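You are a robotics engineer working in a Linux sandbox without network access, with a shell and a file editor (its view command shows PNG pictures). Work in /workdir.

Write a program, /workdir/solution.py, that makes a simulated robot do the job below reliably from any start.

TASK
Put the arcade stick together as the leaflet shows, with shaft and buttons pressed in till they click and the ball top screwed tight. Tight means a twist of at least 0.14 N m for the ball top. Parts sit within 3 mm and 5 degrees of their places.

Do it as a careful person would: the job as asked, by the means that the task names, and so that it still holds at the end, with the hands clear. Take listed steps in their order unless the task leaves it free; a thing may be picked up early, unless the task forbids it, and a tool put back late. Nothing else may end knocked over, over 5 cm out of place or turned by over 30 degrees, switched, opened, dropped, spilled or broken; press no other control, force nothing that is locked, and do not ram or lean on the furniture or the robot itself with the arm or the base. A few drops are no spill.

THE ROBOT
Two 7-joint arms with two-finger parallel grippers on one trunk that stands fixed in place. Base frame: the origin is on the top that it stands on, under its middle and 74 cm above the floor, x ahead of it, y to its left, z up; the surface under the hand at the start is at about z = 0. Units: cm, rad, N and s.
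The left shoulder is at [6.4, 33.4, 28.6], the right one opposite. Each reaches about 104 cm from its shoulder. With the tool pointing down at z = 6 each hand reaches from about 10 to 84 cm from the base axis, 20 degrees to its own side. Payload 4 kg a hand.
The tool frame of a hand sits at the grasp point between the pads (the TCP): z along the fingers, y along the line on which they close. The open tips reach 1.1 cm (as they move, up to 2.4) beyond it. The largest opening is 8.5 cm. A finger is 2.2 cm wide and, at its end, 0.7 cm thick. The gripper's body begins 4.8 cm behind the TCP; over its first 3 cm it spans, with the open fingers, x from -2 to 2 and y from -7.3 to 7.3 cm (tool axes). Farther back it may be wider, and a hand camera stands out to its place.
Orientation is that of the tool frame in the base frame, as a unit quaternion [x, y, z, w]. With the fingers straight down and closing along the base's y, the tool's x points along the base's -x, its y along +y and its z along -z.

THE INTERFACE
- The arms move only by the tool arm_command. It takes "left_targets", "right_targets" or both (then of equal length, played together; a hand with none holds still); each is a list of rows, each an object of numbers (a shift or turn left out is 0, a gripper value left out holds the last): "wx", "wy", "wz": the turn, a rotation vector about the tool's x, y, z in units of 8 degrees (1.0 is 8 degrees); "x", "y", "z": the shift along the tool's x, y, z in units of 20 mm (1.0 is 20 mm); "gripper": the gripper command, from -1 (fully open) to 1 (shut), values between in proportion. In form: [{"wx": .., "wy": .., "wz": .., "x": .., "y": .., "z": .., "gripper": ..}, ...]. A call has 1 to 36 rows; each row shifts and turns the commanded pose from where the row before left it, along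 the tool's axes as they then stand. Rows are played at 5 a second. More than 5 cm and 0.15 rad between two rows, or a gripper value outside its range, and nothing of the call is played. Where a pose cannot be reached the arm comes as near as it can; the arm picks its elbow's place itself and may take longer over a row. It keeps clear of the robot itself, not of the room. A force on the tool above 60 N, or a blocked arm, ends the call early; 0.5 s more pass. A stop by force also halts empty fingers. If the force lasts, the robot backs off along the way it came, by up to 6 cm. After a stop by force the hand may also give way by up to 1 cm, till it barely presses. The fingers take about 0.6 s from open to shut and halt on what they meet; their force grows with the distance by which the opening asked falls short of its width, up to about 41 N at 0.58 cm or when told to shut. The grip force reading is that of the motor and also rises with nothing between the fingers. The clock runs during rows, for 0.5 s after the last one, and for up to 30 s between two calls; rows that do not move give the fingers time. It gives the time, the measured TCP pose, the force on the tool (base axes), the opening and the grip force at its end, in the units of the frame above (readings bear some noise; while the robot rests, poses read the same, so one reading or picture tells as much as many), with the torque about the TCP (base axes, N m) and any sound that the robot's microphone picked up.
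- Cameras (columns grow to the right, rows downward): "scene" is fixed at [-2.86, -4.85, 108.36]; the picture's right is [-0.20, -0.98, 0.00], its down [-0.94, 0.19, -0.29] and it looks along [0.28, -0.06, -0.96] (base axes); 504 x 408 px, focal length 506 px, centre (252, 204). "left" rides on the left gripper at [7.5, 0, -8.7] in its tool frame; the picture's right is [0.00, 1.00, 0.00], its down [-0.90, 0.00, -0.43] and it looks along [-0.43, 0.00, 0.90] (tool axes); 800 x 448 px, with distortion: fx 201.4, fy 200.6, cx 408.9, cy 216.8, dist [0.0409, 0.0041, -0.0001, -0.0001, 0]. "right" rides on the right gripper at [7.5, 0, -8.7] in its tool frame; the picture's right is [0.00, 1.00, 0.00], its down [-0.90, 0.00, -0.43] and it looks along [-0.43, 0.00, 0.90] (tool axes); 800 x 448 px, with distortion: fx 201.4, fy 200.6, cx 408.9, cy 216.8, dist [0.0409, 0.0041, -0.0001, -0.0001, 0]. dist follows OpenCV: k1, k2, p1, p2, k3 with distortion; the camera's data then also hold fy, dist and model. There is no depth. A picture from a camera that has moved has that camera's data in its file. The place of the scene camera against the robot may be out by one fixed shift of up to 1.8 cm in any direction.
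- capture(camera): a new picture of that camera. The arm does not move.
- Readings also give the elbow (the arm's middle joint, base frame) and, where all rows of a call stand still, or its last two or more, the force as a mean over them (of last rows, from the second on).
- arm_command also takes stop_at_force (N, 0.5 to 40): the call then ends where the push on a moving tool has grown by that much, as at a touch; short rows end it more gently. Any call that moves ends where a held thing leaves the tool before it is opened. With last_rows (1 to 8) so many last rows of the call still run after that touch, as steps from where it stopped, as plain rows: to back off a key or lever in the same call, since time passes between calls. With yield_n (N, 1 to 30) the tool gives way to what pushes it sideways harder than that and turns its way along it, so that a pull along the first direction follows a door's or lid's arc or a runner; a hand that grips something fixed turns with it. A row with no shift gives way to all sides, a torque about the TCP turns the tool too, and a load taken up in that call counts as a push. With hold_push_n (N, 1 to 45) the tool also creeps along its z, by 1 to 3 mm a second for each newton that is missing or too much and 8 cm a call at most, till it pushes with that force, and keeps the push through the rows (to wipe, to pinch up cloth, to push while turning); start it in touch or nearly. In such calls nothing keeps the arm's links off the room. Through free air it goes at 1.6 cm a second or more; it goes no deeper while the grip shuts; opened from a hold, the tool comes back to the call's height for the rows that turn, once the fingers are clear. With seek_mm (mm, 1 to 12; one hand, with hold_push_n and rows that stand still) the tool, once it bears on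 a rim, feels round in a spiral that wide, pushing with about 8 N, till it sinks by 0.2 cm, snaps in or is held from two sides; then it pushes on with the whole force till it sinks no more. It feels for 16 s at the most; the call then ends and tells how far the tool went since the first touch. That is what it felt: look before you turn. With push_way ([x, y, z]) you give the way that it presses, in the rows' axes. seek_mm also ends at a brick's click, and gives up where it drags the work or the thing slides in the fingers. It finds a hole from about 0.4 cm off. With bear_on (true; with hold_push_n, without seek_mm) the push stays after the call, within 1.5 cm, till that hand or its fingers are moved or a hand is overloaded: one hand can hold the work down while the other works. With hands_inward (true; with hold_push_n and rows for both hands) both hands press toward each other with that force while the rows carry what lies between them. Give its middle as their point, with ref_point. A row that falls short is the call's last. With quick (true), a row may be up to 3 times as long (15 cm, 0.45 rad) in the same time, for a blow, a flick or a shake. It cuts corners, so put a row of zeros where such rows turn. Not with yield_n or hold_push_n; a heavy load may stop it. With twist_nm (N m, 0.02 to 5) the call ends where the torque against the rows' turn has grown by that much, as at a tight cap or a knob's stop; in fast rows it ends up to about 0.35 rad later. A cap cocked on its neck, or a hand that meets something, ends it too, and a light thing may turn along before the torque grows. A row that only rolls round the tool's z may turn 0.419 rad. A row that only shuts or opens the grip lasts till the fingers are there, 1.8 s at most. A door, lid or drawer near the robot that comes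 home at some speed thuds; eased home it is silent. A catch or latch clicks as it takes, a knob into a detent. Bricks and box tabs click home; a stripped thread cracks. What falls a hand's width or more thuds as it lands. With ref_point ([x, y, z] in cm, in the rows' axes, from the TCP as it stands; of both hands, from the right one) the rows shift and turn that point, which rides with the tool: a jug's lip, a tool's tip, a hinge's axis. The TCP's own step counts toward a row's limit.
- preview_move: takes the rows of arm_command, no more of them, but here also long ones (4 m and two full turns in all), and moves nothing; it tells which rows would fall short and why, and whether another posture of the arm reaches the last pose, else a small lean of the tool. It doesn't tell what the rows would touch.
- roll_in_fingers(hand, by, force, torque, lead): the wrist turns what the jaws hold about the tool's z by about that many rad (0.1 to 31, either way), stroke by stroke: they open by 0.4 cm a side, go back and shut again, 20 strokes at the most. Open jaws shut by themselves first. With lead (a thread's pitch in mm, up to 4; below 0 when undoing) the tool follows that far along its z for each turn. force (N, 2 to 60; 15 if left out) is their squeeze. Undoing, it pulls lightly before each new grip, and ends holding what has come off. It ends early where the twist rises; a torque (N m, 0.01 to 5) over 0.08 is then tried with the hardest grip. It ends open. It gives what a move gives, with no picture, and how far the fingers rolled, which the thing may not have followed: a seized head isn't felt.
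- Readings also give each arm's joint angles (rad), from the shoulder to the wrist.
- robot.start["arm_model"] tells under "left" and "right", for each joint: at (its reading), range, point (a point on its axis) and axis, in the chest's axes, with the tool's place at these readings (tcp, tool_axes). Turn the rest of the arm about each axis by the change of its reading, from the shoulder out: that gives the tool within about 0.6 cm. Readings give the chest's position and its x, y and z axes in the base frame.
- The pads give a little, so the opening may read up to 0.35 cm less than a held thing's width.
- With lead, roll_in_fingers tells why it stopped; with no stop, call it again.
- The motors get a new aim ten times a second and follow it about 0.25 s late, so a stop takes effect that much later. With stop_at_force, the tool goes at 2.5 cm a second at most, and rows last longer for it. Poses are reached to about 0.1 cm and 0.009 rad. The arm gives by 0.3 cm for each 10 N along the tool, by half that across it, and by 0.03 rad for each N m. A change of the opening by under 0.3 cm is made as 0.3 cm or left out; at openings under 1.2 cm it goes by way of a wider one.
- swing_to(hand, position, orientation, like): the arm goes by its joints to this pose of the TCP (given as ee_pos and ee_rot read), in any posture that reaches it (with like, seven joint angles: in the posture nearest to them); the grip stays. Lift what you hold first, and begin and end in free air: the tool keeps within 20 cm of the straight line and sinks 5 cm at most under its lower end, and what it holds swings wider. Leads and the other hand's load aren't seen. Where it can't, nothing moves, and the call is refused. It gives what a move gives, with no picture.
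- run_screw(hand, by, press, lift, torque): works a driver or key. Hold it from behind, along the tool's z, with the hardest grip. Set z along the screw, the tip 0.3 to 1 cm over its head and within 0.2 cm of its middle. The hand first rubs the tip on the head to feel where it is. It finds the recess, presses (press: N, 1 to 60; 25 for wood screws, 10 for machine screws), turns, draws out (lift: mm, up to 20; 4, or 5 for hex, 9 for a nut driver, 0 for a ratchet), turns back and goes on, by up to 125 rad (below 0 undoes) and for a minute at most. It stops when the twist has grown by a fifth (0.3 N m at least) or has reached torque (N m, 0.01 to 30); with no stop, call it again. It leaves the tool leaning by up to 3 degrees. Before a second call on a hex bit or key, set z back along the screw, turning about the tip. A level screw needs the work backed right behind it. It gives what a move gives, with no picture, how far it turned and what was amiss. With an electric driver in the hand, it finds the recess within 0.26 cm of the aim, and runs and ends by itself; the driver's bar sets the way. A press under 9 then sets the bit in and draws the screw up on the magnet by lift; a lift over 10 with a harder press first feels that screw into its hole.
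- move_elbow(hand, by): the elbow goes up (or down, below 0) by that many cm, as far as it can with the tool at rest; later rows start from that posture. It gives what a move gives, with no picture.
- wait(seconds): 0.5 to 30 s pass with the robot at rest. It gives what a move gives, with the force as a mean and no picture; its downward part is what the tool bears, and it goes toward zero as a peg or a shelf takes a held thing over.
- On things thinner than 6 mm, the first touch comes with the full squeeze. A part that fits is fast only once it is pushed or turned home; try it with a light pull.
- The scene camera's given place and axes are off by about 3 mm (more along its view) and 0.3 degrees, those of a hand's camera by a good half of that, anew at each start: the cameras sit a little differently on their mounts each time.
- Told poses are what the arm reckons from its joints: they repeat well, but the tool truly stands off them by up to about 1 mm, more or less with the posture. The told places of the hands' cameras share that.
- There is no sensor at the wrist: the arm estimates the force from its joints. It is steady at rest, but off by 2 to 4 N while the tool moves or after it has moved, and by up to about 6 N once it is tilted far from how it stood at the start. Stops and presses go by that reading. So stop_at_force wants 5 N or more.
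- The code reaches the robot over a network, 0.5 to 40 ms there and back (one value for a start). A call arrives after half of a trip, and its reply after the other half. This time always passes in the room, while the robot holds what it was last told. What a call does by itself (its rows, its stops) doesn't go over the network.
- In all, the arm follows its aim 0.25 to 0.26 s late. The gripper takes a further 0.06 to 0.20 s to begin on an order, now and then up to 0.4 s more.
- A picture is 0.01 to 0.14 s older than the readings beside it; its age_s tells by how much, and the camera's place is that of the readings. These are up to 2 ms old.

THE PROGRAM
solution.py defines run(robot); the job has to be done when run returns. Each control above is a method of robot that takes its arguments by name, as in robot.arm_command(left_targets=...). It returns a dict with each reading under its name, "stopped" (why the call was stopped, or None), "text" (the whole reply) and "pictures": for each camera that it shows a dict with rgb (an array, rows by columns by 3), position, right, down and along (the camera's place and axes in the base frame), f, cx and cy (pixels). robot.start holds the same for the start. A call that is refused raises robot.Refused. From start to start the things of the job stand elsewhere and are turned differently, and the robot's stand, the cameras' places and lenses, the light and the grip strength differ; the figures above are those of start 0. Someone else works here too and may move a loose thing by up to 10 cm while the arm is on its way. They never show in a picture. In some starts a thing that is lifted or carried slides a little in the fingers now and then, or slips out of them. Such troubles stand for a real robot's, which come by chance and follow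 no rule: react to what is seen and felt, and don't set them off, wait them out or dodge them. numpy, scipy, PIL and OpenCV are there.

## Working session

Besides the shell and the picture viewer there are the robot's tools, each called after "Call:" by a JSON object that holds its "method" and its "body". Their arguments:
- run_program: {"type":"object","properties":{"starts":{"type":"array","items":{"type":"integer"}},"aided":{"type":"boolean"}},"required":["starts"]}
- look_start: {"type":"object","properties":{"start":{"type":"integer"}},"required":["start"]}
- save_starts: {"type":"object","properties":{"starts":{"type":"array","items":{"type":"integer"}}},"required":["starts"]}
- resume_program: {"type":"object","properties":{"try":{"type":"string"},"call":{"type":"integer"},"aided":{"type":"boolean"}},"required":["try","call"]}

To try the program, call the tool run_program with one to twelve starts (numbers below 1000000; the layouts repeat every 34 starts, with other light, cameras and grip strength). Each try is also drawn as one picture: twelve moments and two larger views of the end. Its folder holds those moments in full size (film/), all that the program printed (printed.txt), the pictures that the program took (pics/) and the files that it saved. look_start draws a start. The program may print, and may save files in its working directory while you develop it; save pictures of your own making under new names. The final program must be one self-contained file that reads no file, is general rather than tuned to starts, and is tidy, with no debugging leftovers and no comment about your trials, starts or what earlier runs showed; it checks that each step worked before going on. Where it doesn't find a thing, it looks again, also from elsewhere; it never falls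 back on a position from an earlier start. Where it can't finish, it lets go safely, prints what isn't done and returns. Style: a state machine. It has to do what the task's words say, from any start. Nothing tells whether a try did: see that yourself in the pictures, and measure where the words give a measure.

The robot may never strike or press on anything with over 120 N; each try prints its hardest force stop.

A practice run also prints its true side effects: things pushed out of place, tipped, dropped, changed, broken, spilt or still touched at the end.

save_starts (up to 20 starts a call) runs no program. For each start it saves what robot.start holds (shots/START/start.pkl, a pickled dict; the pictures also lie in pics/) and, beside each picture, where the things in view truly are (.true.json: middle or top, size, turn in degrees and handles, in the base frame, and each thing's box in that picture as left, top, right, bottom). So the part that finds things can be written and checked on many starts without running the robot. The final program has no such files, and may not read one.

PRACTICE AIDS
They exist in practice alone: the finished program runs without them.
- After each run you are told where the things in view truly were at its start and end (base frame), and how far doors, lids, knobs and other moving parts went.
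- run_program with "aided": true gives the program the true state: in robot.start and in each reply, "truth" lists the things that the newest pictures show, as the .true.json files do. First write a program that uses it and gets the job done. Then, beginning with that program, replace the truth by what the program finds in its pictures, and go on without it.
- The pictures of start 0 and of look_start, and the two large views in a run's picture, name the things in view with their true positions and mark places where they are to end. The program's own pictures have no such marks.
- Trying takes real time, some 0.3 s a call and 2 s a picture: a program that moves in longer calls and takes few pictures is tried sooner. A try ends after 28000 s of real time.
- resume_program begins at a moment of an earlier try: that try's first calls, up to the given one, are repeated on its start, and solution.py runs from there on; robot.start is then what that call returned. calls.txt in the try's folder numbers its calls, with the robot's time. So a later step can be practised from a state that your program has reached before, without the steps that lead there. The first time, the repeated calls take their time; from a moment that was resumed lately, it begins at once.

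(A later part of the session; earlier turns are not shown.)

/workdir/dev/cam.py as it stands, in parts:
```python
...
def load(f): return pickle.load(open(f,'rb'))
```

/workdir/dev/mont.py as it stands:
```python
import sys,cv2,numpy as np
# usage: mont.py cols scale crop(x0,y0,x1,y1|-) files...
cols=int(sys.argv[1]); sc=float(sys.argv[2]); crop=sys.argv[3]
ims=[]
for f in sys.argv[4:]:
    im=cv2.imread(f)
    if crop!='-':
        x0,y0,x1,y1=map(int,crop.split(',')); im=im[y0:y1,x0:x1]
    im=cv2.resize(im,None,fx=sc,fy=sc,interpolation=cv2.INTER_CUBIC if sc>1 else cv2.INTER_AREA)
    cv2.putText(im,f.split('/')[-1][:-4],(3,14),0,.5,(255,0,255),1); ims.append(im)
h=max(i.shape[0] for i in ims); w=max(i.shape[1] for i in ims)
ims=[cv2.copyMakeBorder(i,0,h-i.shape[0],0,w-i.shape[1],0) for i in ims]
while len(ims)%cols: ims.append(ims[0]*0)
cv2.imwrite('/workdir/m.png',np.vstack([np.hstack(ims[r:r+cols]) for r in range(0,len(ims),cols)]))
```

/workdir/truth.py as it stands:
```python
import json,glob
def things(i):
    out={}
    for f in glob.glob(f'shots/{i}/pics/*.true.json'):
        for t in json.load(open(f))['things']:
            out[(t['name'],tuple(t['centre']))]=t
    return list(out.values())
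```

View /workdir/m0.png

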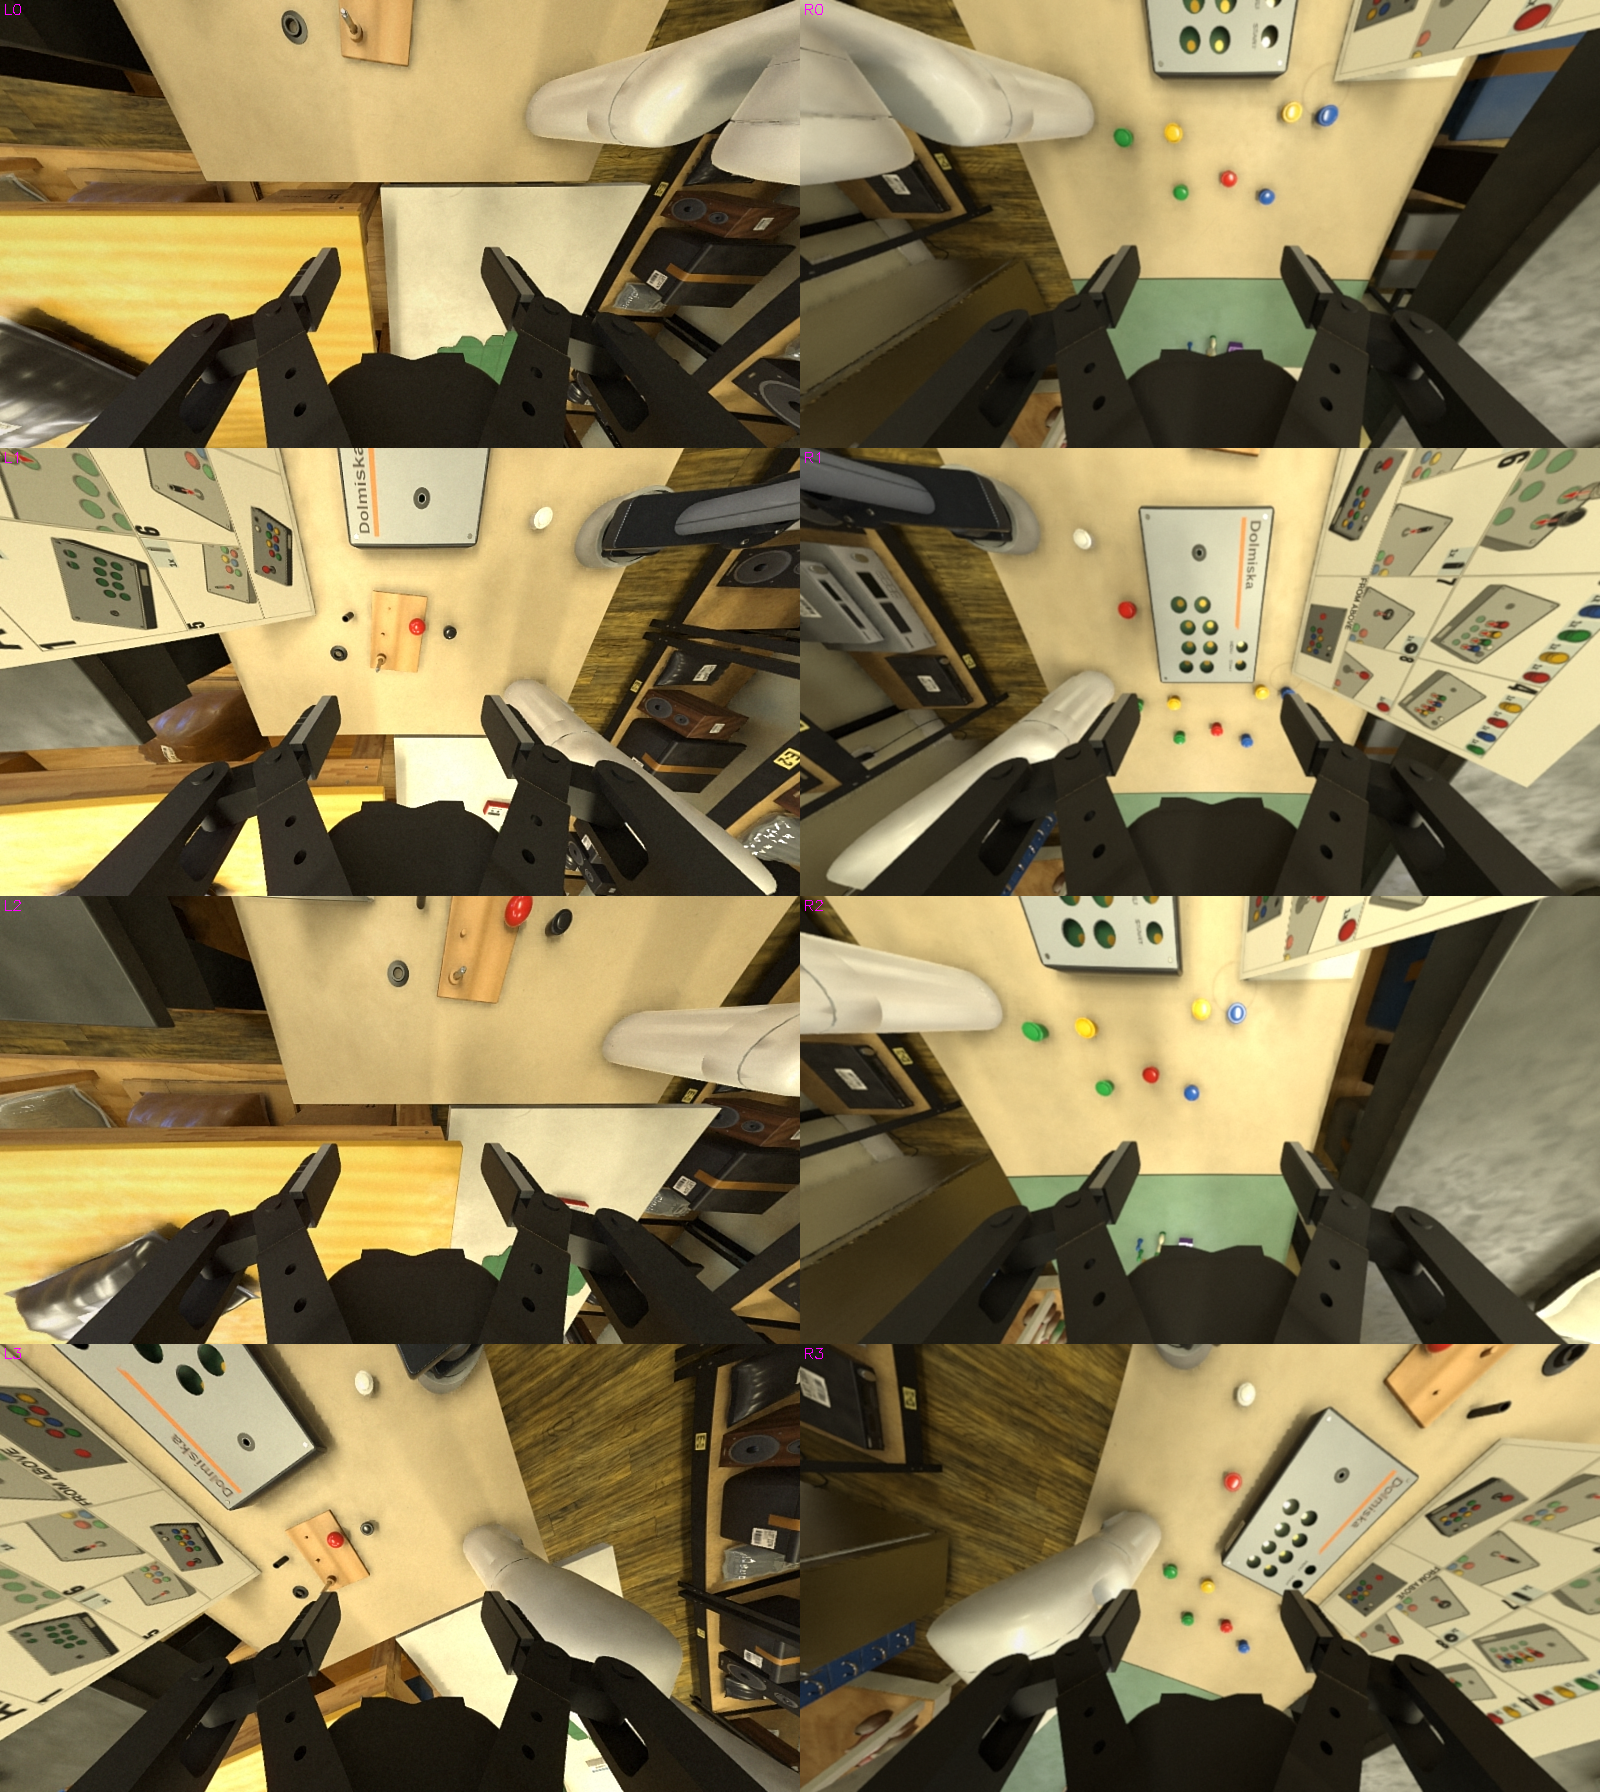

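View /workdir/start0/pics/000_scene.png

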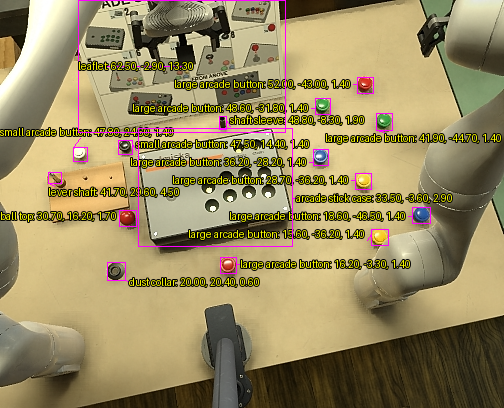

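View /workdir/m1.png

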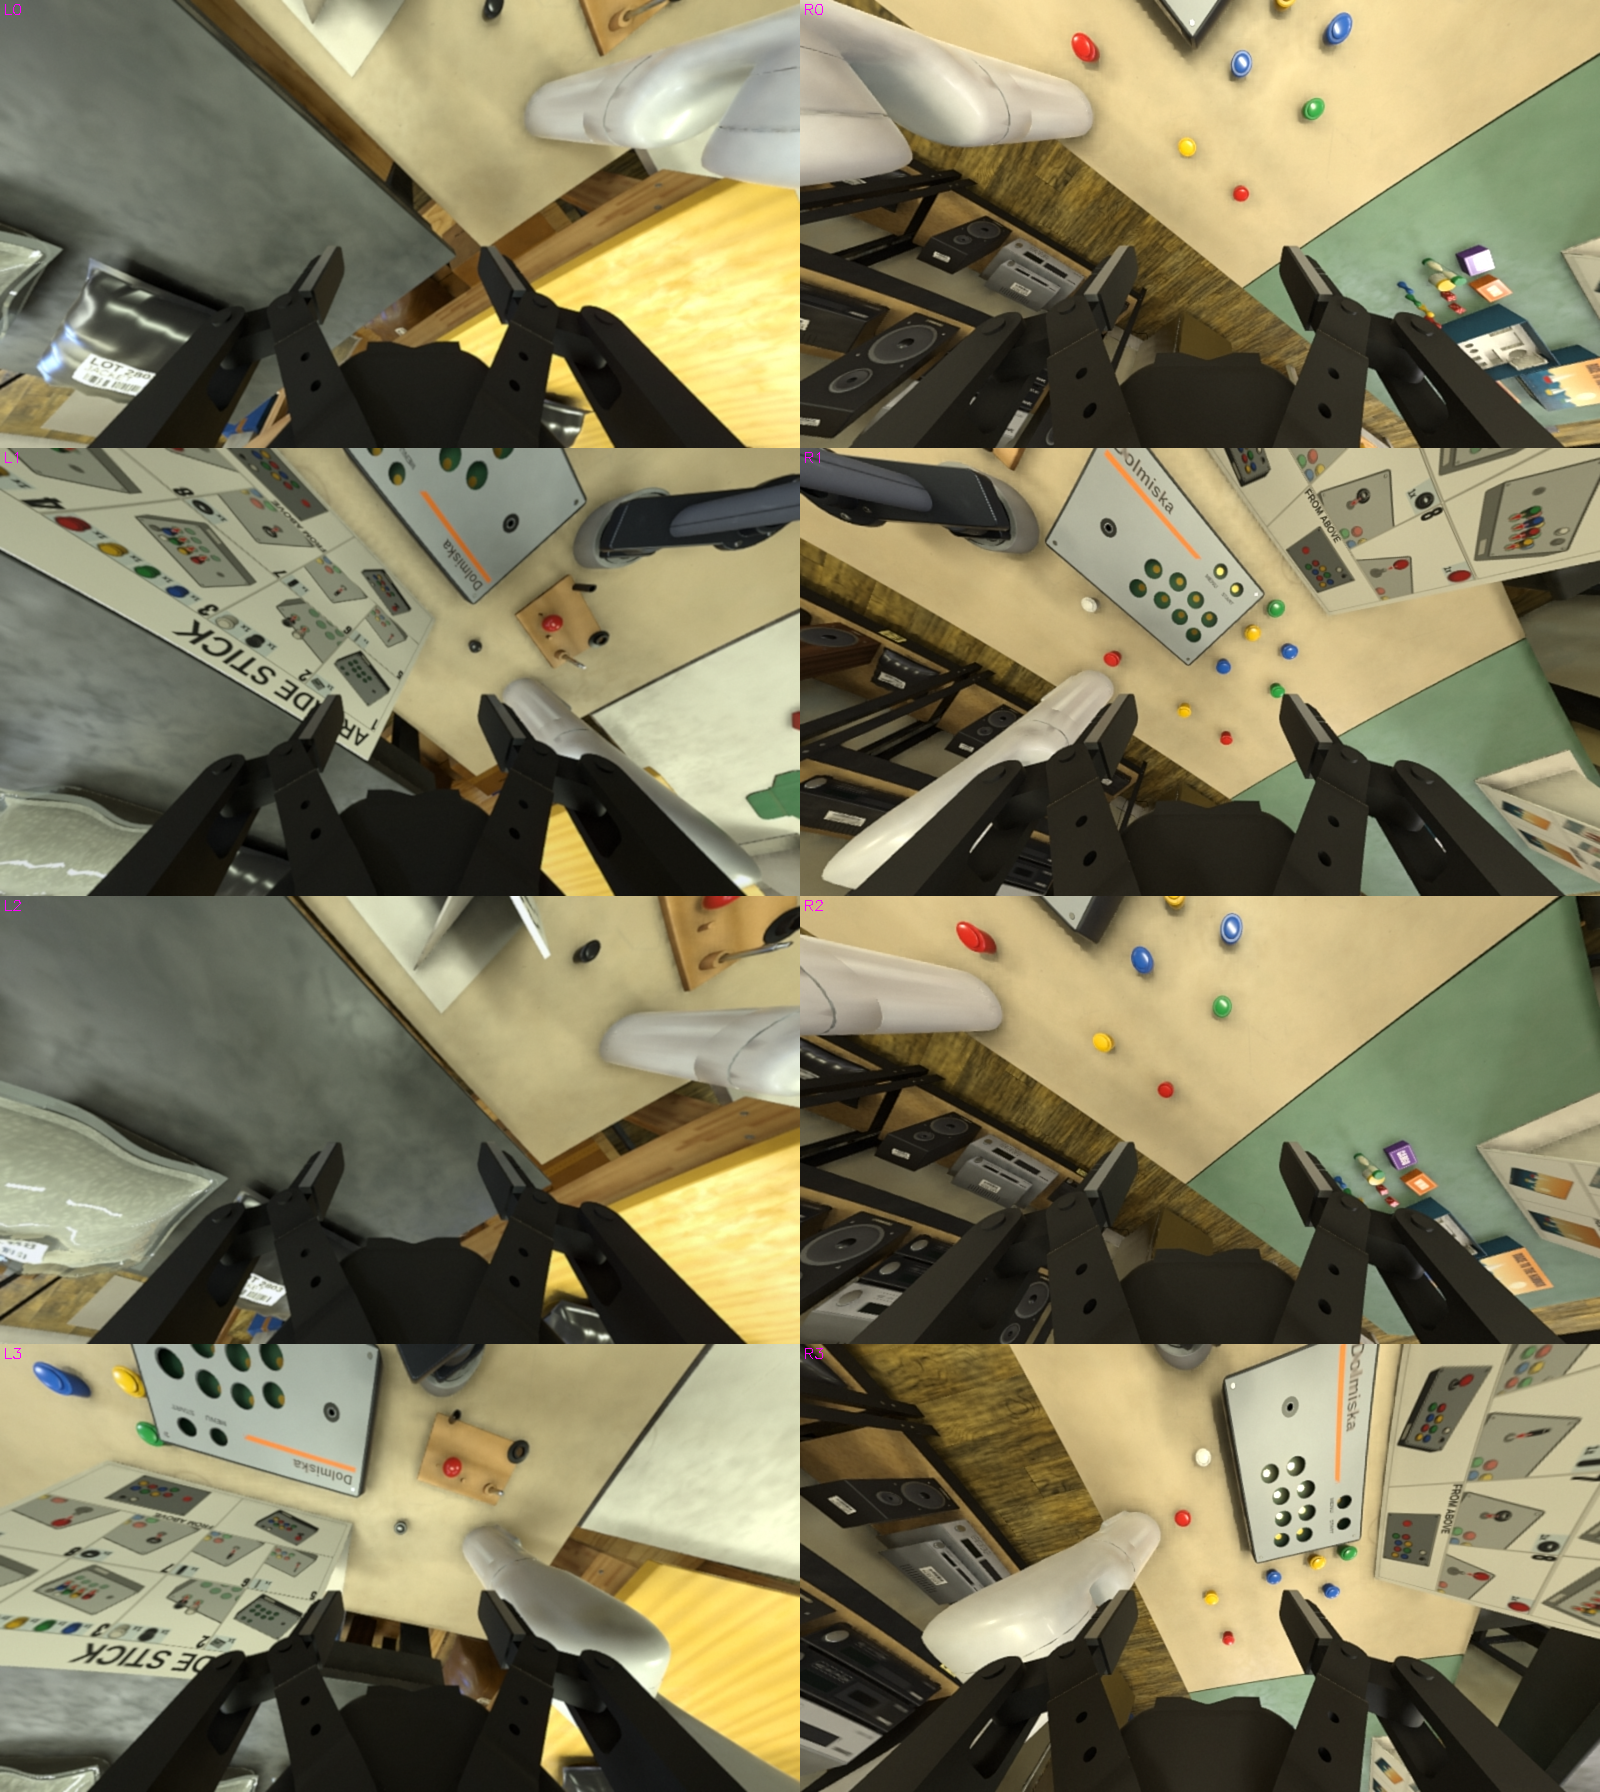

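View /workdir/lay.png

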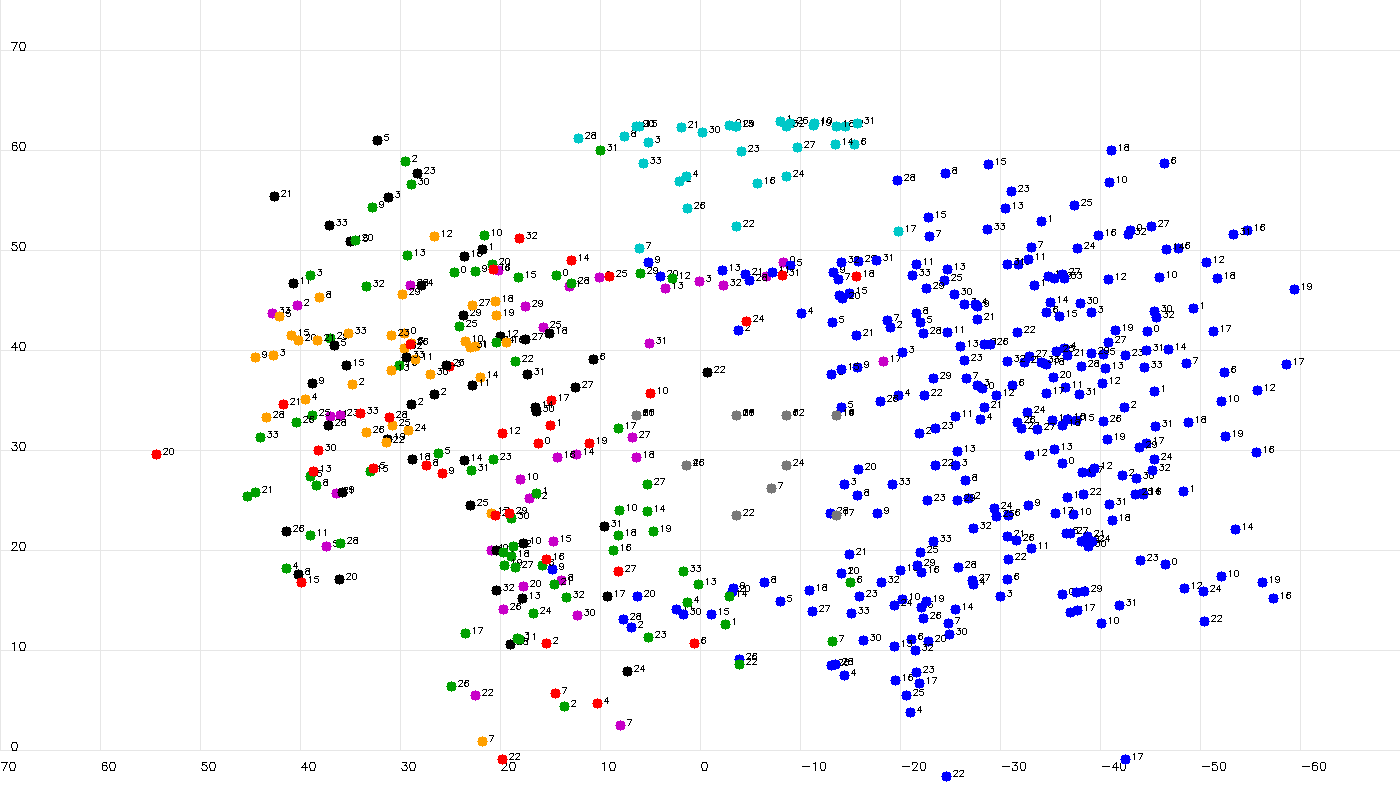

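```bash
cd /workdir; python - <<'E'
import pickle,numpy as np
np.set_printoptions(precision=2,suppress=True,linewidth=170)
s=pickle.load(open('shots/0/start.pkl','rb'))
print(s.keys())
for h in('left','right'):
    for k,v in s['arm_model'][h].items(): print(h,k,np.array(v).tolist())
for r in(1,7):
  for n in 'L0 L1 L2 L3 R0 R2 R1 R3'.split():
    d=pickle.load(open(f'runs/014_start{r}/{n}.pkl','rb')); h='left' if n[0]=='L' else 'right'
    print(n,d['state']['clock'],d['state'][h+'_ee_pos'],d['state'][h+'_joint angles'])
print(d['state']['text'])
for i in range(34):
    s=pickle.load(open(f'shots/{i}/start.pkl','rb')); p=s['pictures']['scene']
    print(i,np.array(p['position']),np.array(p['along']),round(p['f']),s['left_ee_pos'],s['right_ee_pos'],s['left_joint angles'][6],s['right_joint angles'][6])
E
grep -l preview runs/*/solution.py; cat runs/014_start1/calls.txt
```

```text
dict_keys(['stopped', 'text', 'clock', 'left_ee_pos', 'left_ee_rot', 'left_contact_force', 'left_wrist_torque', 'left_finger_gap', 'left_gripper_force', 'left_joint angles', 'left_elbow', 'right_ee_pos', 'right_ee_rot', 'right_contact_force', 'right_wrist_torque', 'right_finger_gap', 'right_gripper_force', 'right_joint angles', 'right_elbow', 'chest position', 'chest axes', 'pictures', 'arm_model'])
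left at [0.73443, 0.5716, -0.00838, 0.87947, 0.00489, 1.6907, 2.4007]
left range [[-3.05433, 3.05433], [-2.19911, 2.19911], [-3.05433, 3.05433], [0.03491, 2.53073], [-3.05433, 3.05433], [-2.04204, 2.04204], [-3.05433, 3.05433]]
left point [[6.0, 33.0, -12.83], [6.36, 33.4, 0.0], [15.24, 26.24, 17.7], [23.25, 18.15, 35.39], [38.09, 3.71, 37.88], [45.84, -3.4, 39.15], [45.83, -3.41, 22.4]]
left axis [[0.0, 0.0, -1.0], [0.6701, 0.7423, 0.0], [0.4016, -0.3626, 0.841], [0.6753, 0.7376, -0.0045], [0.7326, -0.6701, 0.1194], [0.6749, 0.738, 0.0004], [0.0001, 0.0004, -1.0]]
left slides [False, False, False, False, False, False, False]
left tcp [45.84, -3.4, 8.2]
left tool_axes [[-1.0, -0.0002, -0.0001], [-0.0002, 1.0, 0.0004], [0.0001, 0.0004, -1.0]]
right at [-0.00436, 0.34959, 0.6339, 1.64986, -0.21834, 1.21475, -2.45481]
right range [[-3.05433, 3.05433], [-2.19911, 2.19911], [-3.05433, 3.05433], [0.03491, 2.53073], [-3.05433, 3.05433], [-2.04204, 2.04204], [-3.05433, 3.05433]]
right point [[6.0, -33.0, -12.83], [6.0, -33.54, 0.0], [13.2, -34.21, 19.77], [20.77, -33.72, 39.4], [36.23, -45.58, 31.99], [43.92, -51.86, 28.29], [43.92, -51.84, 11.55]]
right axis [[0.0, 0.0, 1.0], [0.0043, 1.0, 0.0], [-0.3426, 0.0015, -0.9395], [0.5599, 0.8033, -0.2029], [-0.725, 0.5936, 0.3494], [0.6335, 0.7737, 0.0], [0.0007, -0.0006, 1.0]]
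right slides [False, False, False, False, False, False, False]
right tcp [43.91, -51.83, -2.66]
right tool_axes [[-1.0, -0.0006, 0.0007], [-0.0006, 1.0, 0.0006], [-0.0007, 0.0006, -1.0]]
L0 17.1 [32.0, 41.99, 34.03] [-0.049, -0.094, 0.262, 1.838, 0.023, 1.391, 1.874]
L1 19.9 [34.04, 12.06, 34.01] [0.387, 0.106, -0.283, 1.646, 0.031, 1.393, 0.894]
L2 22.6 [48.02, 35.9, 33.96] [-0.08, 0.262, -0.009, 1.445, 0.002, 1.431, 1.639]
L3 25.6 [16.1, 16.93, 34.02] [0.26, -0.335, -0.466, 1.974, -0.15, 1.477, 1.407]
R0 17.1 [32.05, -42.0, 34.0] [0.005, -0.091, 0.312, 1.836, 0.026, 1.396, 1.868]
R2 19.9 [48.0, -41.97, 34.01] [0.0, 0.284, 0.298, 1.422, -0.086, 1.449, 1.866]
R1 22.6 [33.96, -14.0, 34.0] [0.531, 0.07, -0.065, 1.679, 0.002, 1.391, 0.972]
R3 25.6 [16.03, -20.0, 33.97] [0.635, -0.365, -0.159, 2.023, -0.054, 1.478, 1.312]
L0 16.0 [32.01, 42.0, 33.99] [-0.072, -0.093, 0.237, 1.84, 0.024, 1.391, 1.874]
L1 18.8 [34.09, 12.11, 33.96] [0.368, 0.11, -0.304, 1.644, 0.037, 1.393, 0.894]
L2 21.6 [48.04, 35.86, 34.0] [-0.052, 0.262, 0.023, 1.445, -0.003, 1.433, 1.646]
L3 24.5 [16.11, 16.93, 34.03] [0.291, -0.335, -0.449, 1.976, -0.143, 1.471, 1.389]
R0 16.0 [32.02, -42.0, 34.0] [0.047, -0.094, 0.349, 1.838, 0.031, 1.396, 1.861]
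R2 18.8 [47.99, -41.98, 34.01] [-0.019, 0.286, 0.272, 1.421, -0.079, 1.449, 1.857]
R1 21.6 [34.01, -14.05, 34.04] [0.508, 0.072, -0.087, 1.677, 0.005, 1.393, 0.977]
R3 24.5 [16.05, -20.0, 34.02] [0.658, -0.363, -0.145, 2.023, -0.051, 1.48, 1.307]
clock: 24.5
left_ee_pos: [16.11, 16.93, 34.03]
left_ee_rot: [-0.501, 0.866, 0.0, 0.0]
left_contact_force: [0.4, 0.4, 0.4]
left_wrist_torque: [0.01, 0.18, -0.2]
left_finger_gap: 8.52
left_gripper_force: 0.1
left_joint angles: [0.291, -0.335, -0.449, 1.976, -0.143, 1.471, 1.389]
left_elbow: [-7.31, 37.6, 68.21]
right_ee_pos: [16.05, -20.0, 34.02]
right_ee_rot: [0.499, 0.867, 0.0, 0.0]
right_contact_force: [0.9, 1.8, 1.6]
right_wrist_torque: [-0.43, 0.04, -0.09]
right_finger_gap: 8.52
right_gripper_force: 0.0
right_joint angles: [0.658, -0.363, -0.145, 2.023, -0.051, 1.48, 1.307]
right_elbow: [-5.6, -42.61, 67.91]
left joints allow a turn about the tool's z of: [1.92, -3.142]
right joints allow a turn about the tool's z of: [4.189, -3.491]
chest position: [0.0, -0.01, 28.58]
chest axes: [[1.0, 0.0, 0.0], [0.0, 1.0, 0.0], [0.0, 0.0, 1.0]]
0 [ -2.86  -4.85 108.36] [ 0.28 -0.06 -0.96] 506 [45.84, -3.36, 36.79] [43.92, -51.81, 25.9] 2.4 -2.456
1 [  1.68   8.05 102.14] [ 0.28 -0.3  -0.91] 460 [54.19, -4.56, 28.93] [41.18, -45.63, 32.94] 2.421 -2.606
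2 [  3.46  -2.37 110.42] [ 0.17  0.01 -0.99] 415 [49.8, 21.77, 29.3] [43.93, -13.65, 30.25] 2.52 2.463
3 [-36.54  72.04  95.68] [ 0.55 -0.54 -0.64] 560 [44.37, 12.08, 29.71] [46.86, -27.49, 26.93] 2.464 2.321
4 [ -6.28  -4.04 107.38] [ 0.28  0.02 -0.96] 492 [43.39, 15.17, 34.3] [44.91, -30.62, 28.62] 2.487 2.354
5 [-47.55 -82.39  85.84] [ 0.54  0.63 -0.56] 560 [43.87, 32.14, 29.7] [37.26, -5.3, 30.15] 2.496 2.374
6 [  2.95  10.36 105.76] [ 0.29 -0.24 -0.93] 452 [54.01, 6.23, 28.96] [45.55, -43.05, 27.01] 2.471 -2.503
7 [ -8.32 -21.5  106.62] [ 0.29  0.02 -0.96] 424 [45.73, 4.9, 36.82] [52.49, -45.2, 26.4] 2.431 -2.517
8 [-43.85 -99.4  130.18] [ 0.42  0.58 -0.69] 560 [42.3, 17.96, 35.7] [43.2, -15.78, 27.53] 2.615 2.454
9 [ 1.58 85.96 50.67] [ 0.31 -0.84 -0.44] 530 [41.95, 18.82, 30.37] [44.85, -10.28, 31.82] 2.585 2.473
10 [  3.84   1.95 107.36] [ 0.14 -0.18 -0.97] 396 [45.63, -5.64, 36.79] [43.06, -45.6, 27.23] 2.389 -2.478
11 [-65.04 105.36 104.71] [ 0.59 -0.59 -0.55] 560 [43.26, 15.56, 28.11] [47.9, -25.63, 31.28] 2.45 2.435
12 [  5.31   8.99 106.82] [ 0.25 -0.16 -0.96] 385 [45.56, 6.03, 36.79] [55.0, -41.25, 26.18] 2.431 -2.581
13 [ 11.76 -83.51  46.43] [ 0.31  0.85 -0.41] 501 [36.76, 7.95, 35.13] [41.46, -19.97, 36.42] 2.375 2.419
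14 [  8.52  -2.62 107.35] [ 0.1  -0.17 -0.98] 406 [45.93, -0.84, 36.58] [46.66, -48.87, 36.69] 2.456 -2.473
15 [-45.96 148.27  67.88] [ 0.4  -0.85 -0.34] 560 [43.04, 16.16, 28.16] [44.37, -12.08, 30.99] 2.501 2.442
16 [-10.64   3.39 110.17] [ 0.32 -0.16 -0.93] 490 [45.97, 0.77, 36.8] [42.57, -43.93, 35.46] 2.445 -2.522
17 [ -5.76  -1.96 104.6 ] [ 0.32 -0.15 -0.94] 481 [54.31, -1.14, 28.18] [37.27, -51.61, 32.02] 2.477 -2.494
18 [  2.98   7.27 104.63] [ 0.25 -0.28 -0.93] 392 [45.92, 2.14, 36.8] [42.39, -56.26, 30.32] 2.426 -2.416
19 [ -1.27  -2.5  116.33] [ 0.25 -0.07 -0.97] 546 [45.79, -4.31, 36.8] [36.11, -48.81, 35.2] 2.405 -2.613
20 [-12.06 -14.1  107.61] [ 0.29  0.14 -0.95] 405 [35.92, 28.7, 36.03] [45.22, -8.36, 31.49] 2.244 2.449
21 [  4.93 -21.88 109.02] [ 0.17  0.2  -0.97] 401 [44.45, 11.78, 28.32] [47.1, -27.28, 28.26] 2.374 2.347
22 [ -6.54 -25.96 106.34] [ 0.29  0.18 -0.94] 444 [45.26, 8.05, 34.32] [39.4, -37.42, 31.6] 2.464 2.442
23 [ -3.97   4.34 106.49] [ 0.27 -0.04 -0.96] 478 [41.81, 19.06, 28.96] [43.16, -15.79, 28.94] 2.651 2.463
24 [ -0.74   6.76 109.24] [ 0.24 -0.23 -0.94] 354 [45.93, -2.83, 36.78] [45.68, -59.83, 27.56] 2.424 -2.384
25 [ -7.27  -6.92 103.28] [ 0.36  0.03 -0.93] 513 [45.08, 9.32, 27.67] [43.04, -33.28, 30.21] 2.423 2.36
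26 [-13.53 -12.88 105.56] [ 0.37  0.1  -0.92] 472 [45.73, 4.67, 36.8] [44.21, -37.34, 32.29] 2.466 -2.621
27 [  0.44  10.24 107.03] [ 0.27 -0.27 -0.92] 452 [54.24, 3.32, 29.61] [44.11, -43.12, 32.83] 2.447 -2.553
28 [-16.53  13.08 139.74] [ 0.28 -0.07 -0.96] 560 [44.73, 30.9, 27.91] [37.23, -5.25, 35.23] 2.56 2.379
29 [  7.97  -5.76 110.8 ] [ 0.13  0.   -0.99] 479 [45.5, 6.57, 36.79] [38.18, -25.65, 34.95] 2.45 2.299
30 [ -1.05  -8.33 112.25] [ 0.21  0.02 -0.98] 417 [53.79, 7.65, 28.51] [35.63, -29.08, 34.4] 2.477 2.297
31 [  9.57  -2.66 108.11] [ 0.22 -0.19 -0.96] 454 [45.85, 3.8, 36.81] [44.71, -43.98, 36.26] 2.485 -2.569
32 [ -0.5   10.03 102.68] [ 0.33 -0.17 -0.93] 514 [45.73, 4.68, 36.78] [44.67, -30.96, 32.28] 2.475 2.443
33 [ -9.12  19.9  107.37] [ 0.46 -0.15 -0.88] 468 [40.74, 21.29, 27.22] [48.91, -23.73, 28.22] 2.32 2.522
1 3.5 s swing_to
2 17.1 s swing_to
3 17.1 s capture
4 17.2 s capture
5 19.9 s arm_command
6 19.9 s capture
7 19.9 s capture
8 22.6 s arm_command
9 22.7 s capture
10 22.7 s capture
11 25.6 s arm_command
12 25.6 s capture
13 25.7 s capture
```

```bash
cd /workdir; ls runs/005_start0 runs/006_start0 runs/007_start0 runs/009_start0 runs/010_start0 | grep -v pkl | tr '\n' ' '
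```

```text
runs/005_start0: b0.png c0.png c1.png c2.png c3.png c4.png calls.txt d0.png film film.png pics printed.txt r0.png r1.png r2.png r3.png s0.png s1.png s2.png solution.py  runs/006_start0: ball_far.png ball_grip.png ball_held.png ball_side.png ball_under.png calls.txt film film.png hand_open.png hand_side.png pics printed.txt shaft_far.png shaft_grip.png shaft_held.png shaft_side.png shaft_under.png small_far.png small_grip.png small_held.png small_side.png small_under.png solution.py  runs/007_start0: above.png calls.txt done.png film film.png pics printed.txt rel.png rel2.png solution.py  runs/009_start0: calls.txt film film.png pics printed.txt sh0.png sh1.png sh2.png sh3.png sl0.png solution.py  runs/010_start0: ba0.png ba1.png ba20.png ba21.png ba22.png calls.txt co0.png co1.png co2.png co3.png co4.png film film.png pics printed.txt sl1.png sl2.png sl3.png solution.py 
```

```bash
cd /workdir; python dev/mont.py 4 1.6 290,110,530,350 runs/006_start0/{small_far,small_grip,small_held,ball_held,shaft_far,shaft_held,ball_under,ball_far}.png runs/007_start0/{above,rel,done}.png runs/009_start0/{sh0,sh1,sh2,sl0}.png runs/010_start0/{sl1,sl2,co0,co1,ba1}.png
```

```text
(no output)
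```

View /workdir/m.png

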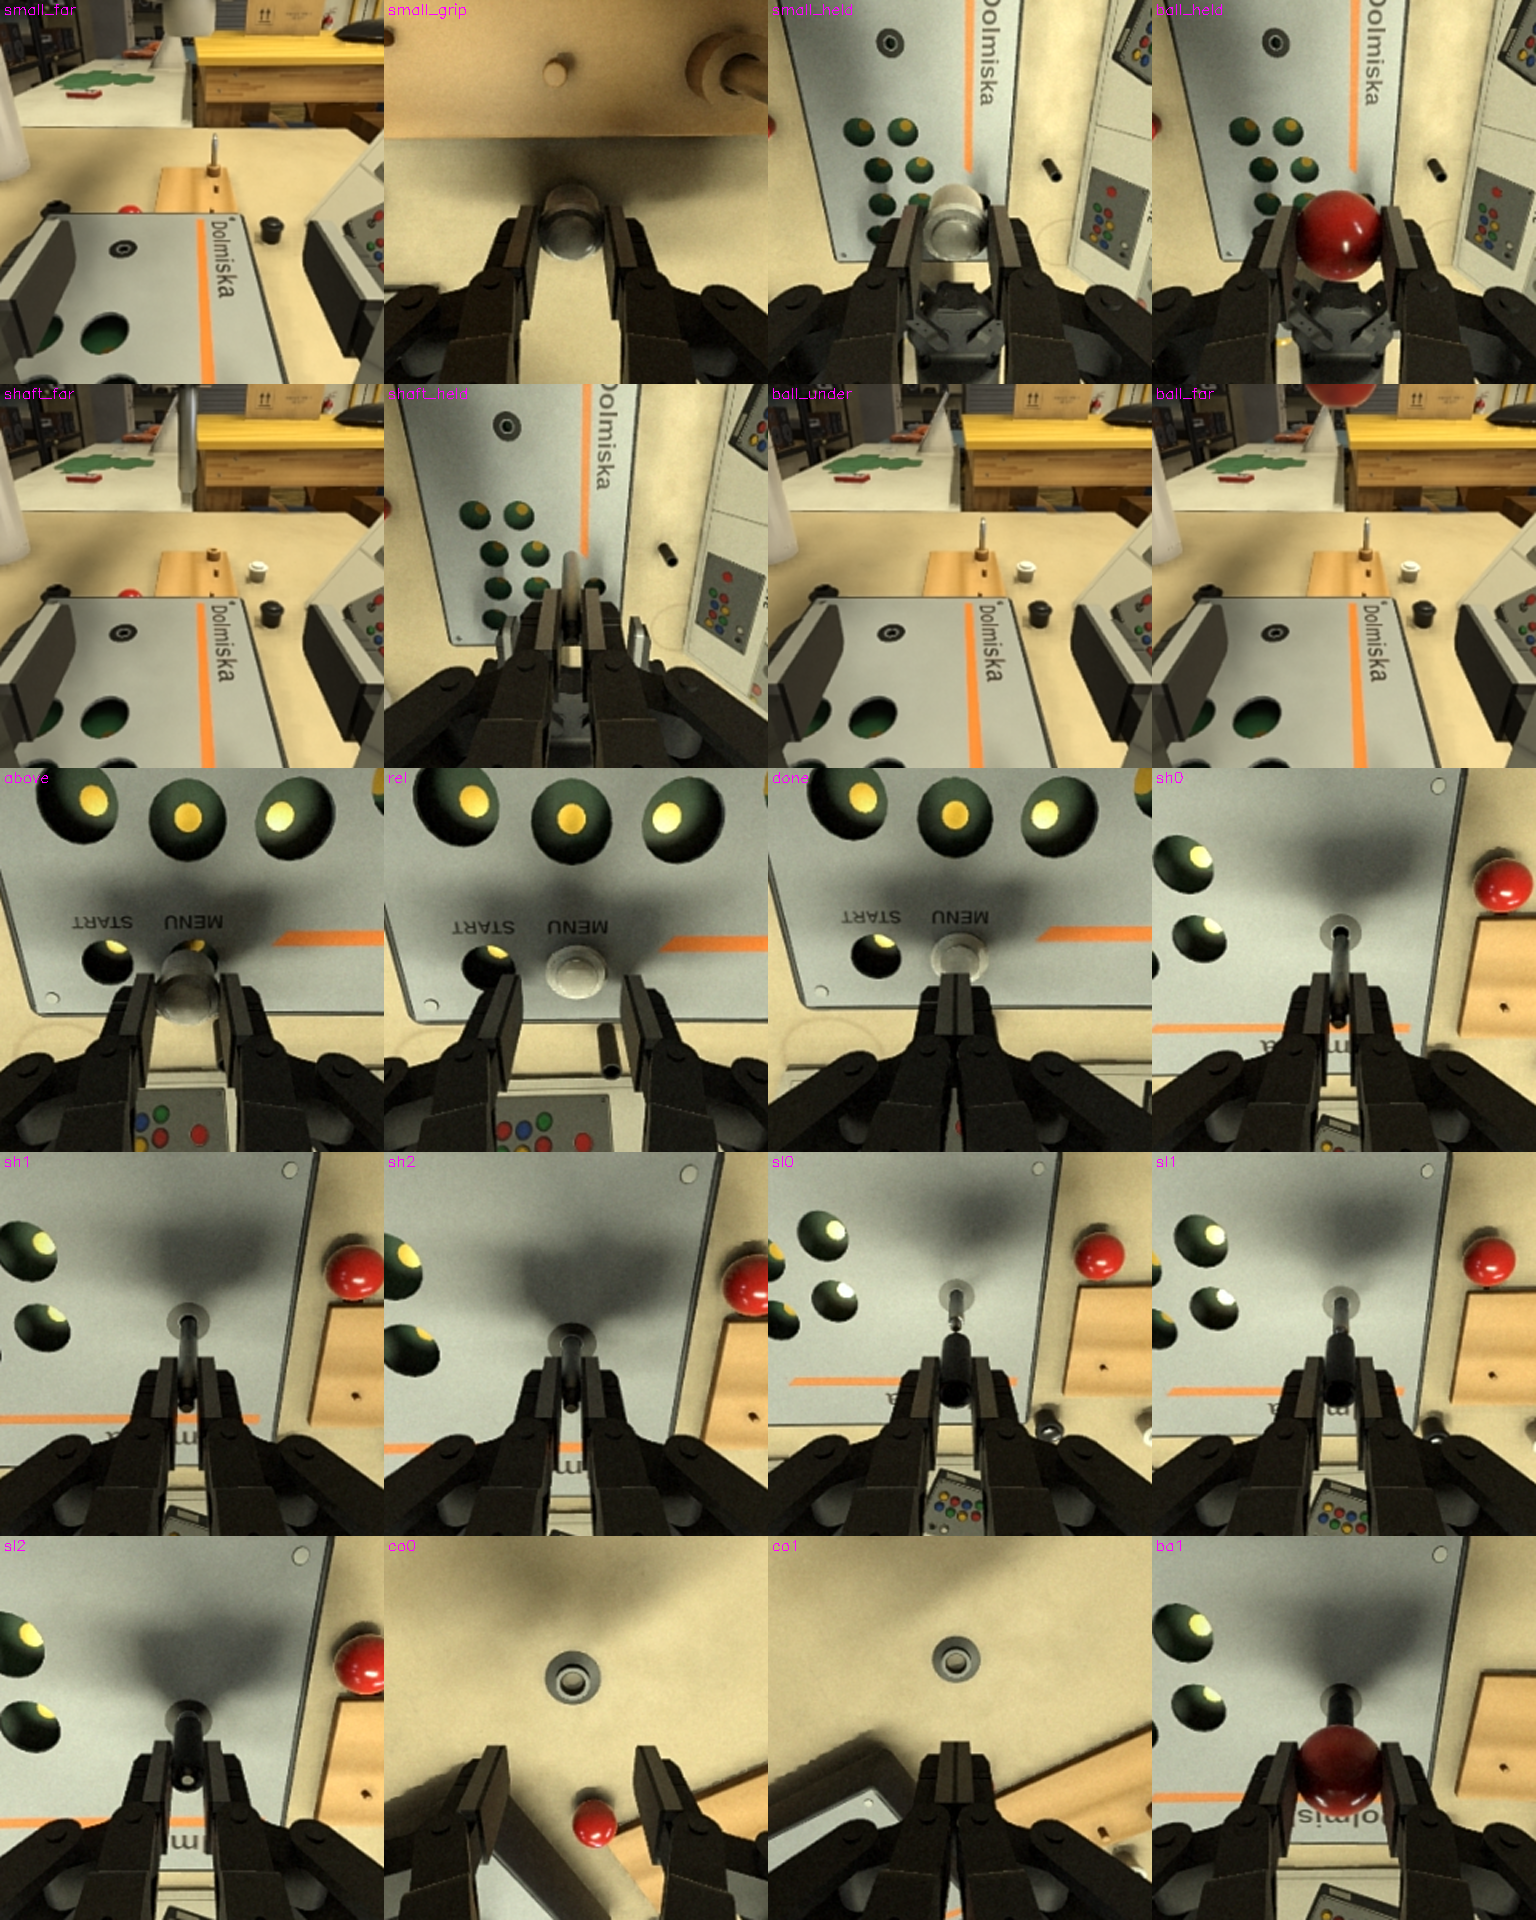

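```bash
cd /workdir; python - <<'E'
import pickle,numpy as np,json
from truth import things
for t in things(17): print(t)
d=pickle.load(open('runs/014_start17/L1.pkl','rb')); print(d['truth'][:3])
E
python dev/mont.py 4 3 330,130,490,290 runs/005_start0/{c0,c1,c2,c3,c4,r0,r1,r2,r3,d0,b0,s0}.png
```

```text
{'name': 'shaft sleeve', 'centre': [38.9, -18.3, 1.9], 'size': [1.4, 1.3, 3.8], 'yaw': 53.0, 'tilt': 0, 'foot_top_z': [0.0, 3.8], 'box': [264, 40, 293, 62]}
{'name': 'dust collar', 'centre': [15.4, 9.3, 1.4], 'size': [3.8, 3.6, 1.1], 'yaw': -130.0, 'tilt': 28, 'foot_top_z': [-0.3, 3.1]}
{'name': 'large arcade button', 'centre': [35.7, -34.6, 1.4], 'size': [3.4, 3.4, 2.8], 'yaw': -110.0, 'tilt': 0, 'foot_top_z': [0.0, 2.8], 'box': [100, -20, 160, 30]}
{'name': 'large arcade button', 'centre': [30.7, -44.6, 1.4], 'size': [3.4, 3.4, 2.8], 'yaw': -111.0, 'tilt': 0, 'foot_top_z': [0.0, 2.8], 'box': [-77, -98, 21, -45]}
{'name': 'large arcade button', 'centre': [38.6, -58.6, 1.4], 'size': [3.4, 3.4, 2.8], 'yaw': 177.0, 'tilt': 0, 'foot_top_z': [0.0, 2.8], 'box': [-174, -21, -58, 36]}
{'name': 'large arcade button', 'centre': [-0.9, -42.5, 1.4], 'size': [3.4, 3.4, 2.8], 'yaw': 71.0, 'tilt': 0, 'foot_top_z': [0.0, 2.8]}
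{'name': 'large arcade button', 'centre': [23.7, -35.5, 1.4], 'size': [3.4, 3.4, 2.8], 'yaw': 51.0, 'tilt': 0, 'foot_top_z': [0.0, 2.8]}
{'name': 'large arcade button', 'centre': [14.0, -37.7, 1.4], 'size': [3.4, 3.4, 2.8], 'yaw': -179.0, 'tilt': 0, 'foot_top_z': [0.0, 2.8]}
{'name': 'large arcade button', 'centre': [6.7, -21.9, 1.4], 'size': [3.4, 3.4, 2.8], 'yaw': -54.0, 'tilt': 0, 'foot_top_z': [0.0, 2.8]}
{'name': 'large arcade button', 'centre': [41.9, -51.3, 1.4], 'size': [3.4, 3.4, 2.8], 'yaw': -30.0, 'tilt': 0, 'foot_top_z': [0.0, 2.8], 'box': [-30, 37, 49, 79]}
{'name': 'small arcade button', 'centre': [32.2, 8.2, 1.4], 'size': [2.8, 2.8, 2.8], 'yaw': 145.0, 'tilt': 0, 'foot_top_z': [0.0, 2.8], 'box': [471, -42, 499, 2]}
{'name': 'small arcade button', 'centre': [11.7, 23.5, 1.4], 'size': [2.8, 2.8, 2.8], 'yaw': 54.0, 'tilt': 0, 'foot_top_z': [0.0, 2.8]}
{'name': 'lever shaft', 'centre': [23.7, 20.9, 4.5], 'size': [0.9, 0.9, 6.9], 'yaw': 93.0, 'tilt': 0, 'foot_top_z': [1.0, 7.9]}
{'name': 'ball top', 'centre': [35.0, 14.9, 1.7], 'size': [3.5, 3.5, 3.4], 'yaw': -171.0, 'tilt': 0, 'foot_top_z': [0.0, 3.4], 'box': [517, -11, 552, 33]}
{'name': 'leaflet', 'centre': [51.9, -19.8, 13.3], 'size': [42.0, 19.3, 26.5], 'yaw': -91.0, 'tilt': 0, 'foot_top_z': [0.0, 26.5], 'box': [-161, 43, 437, 314]}
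{'name': 'arcade stick case', 'centre': [23.5, -13.6, 2.9], 'size': [30.0, 20.0, 5.8], 'yaw': -90.0, 'tilt': 0, 'foot_top_z': [0.0, 5.8], 'box': [115, -64, 431, 2]}
[{'name': 'shaft sleeve', 'centre': [38.9, -18.3, 1.9], 'size': [1.4, 1.3, 3.8], 'yaw': 53.0, 'tilt': 0, 'foot_top_z': [0.0, 3.8]}, {'name': 'dust collar', 'centre': [15.4, 9.3, 1.4], 'size': [3.8, 3.6, 1.1], 'yaw': -130.0, 'tilt': 28, 'foot_top_z': [-0.3, 3.1]}, {'name': 'large arcade button', 'centre': [35.7, -34.6, 1.4], 'size': [3.4, 3.4, 2.8], 'yaw': -110.0, 'tilt': 0, 'foot_top_z': [0.0, 2.8]}]
```

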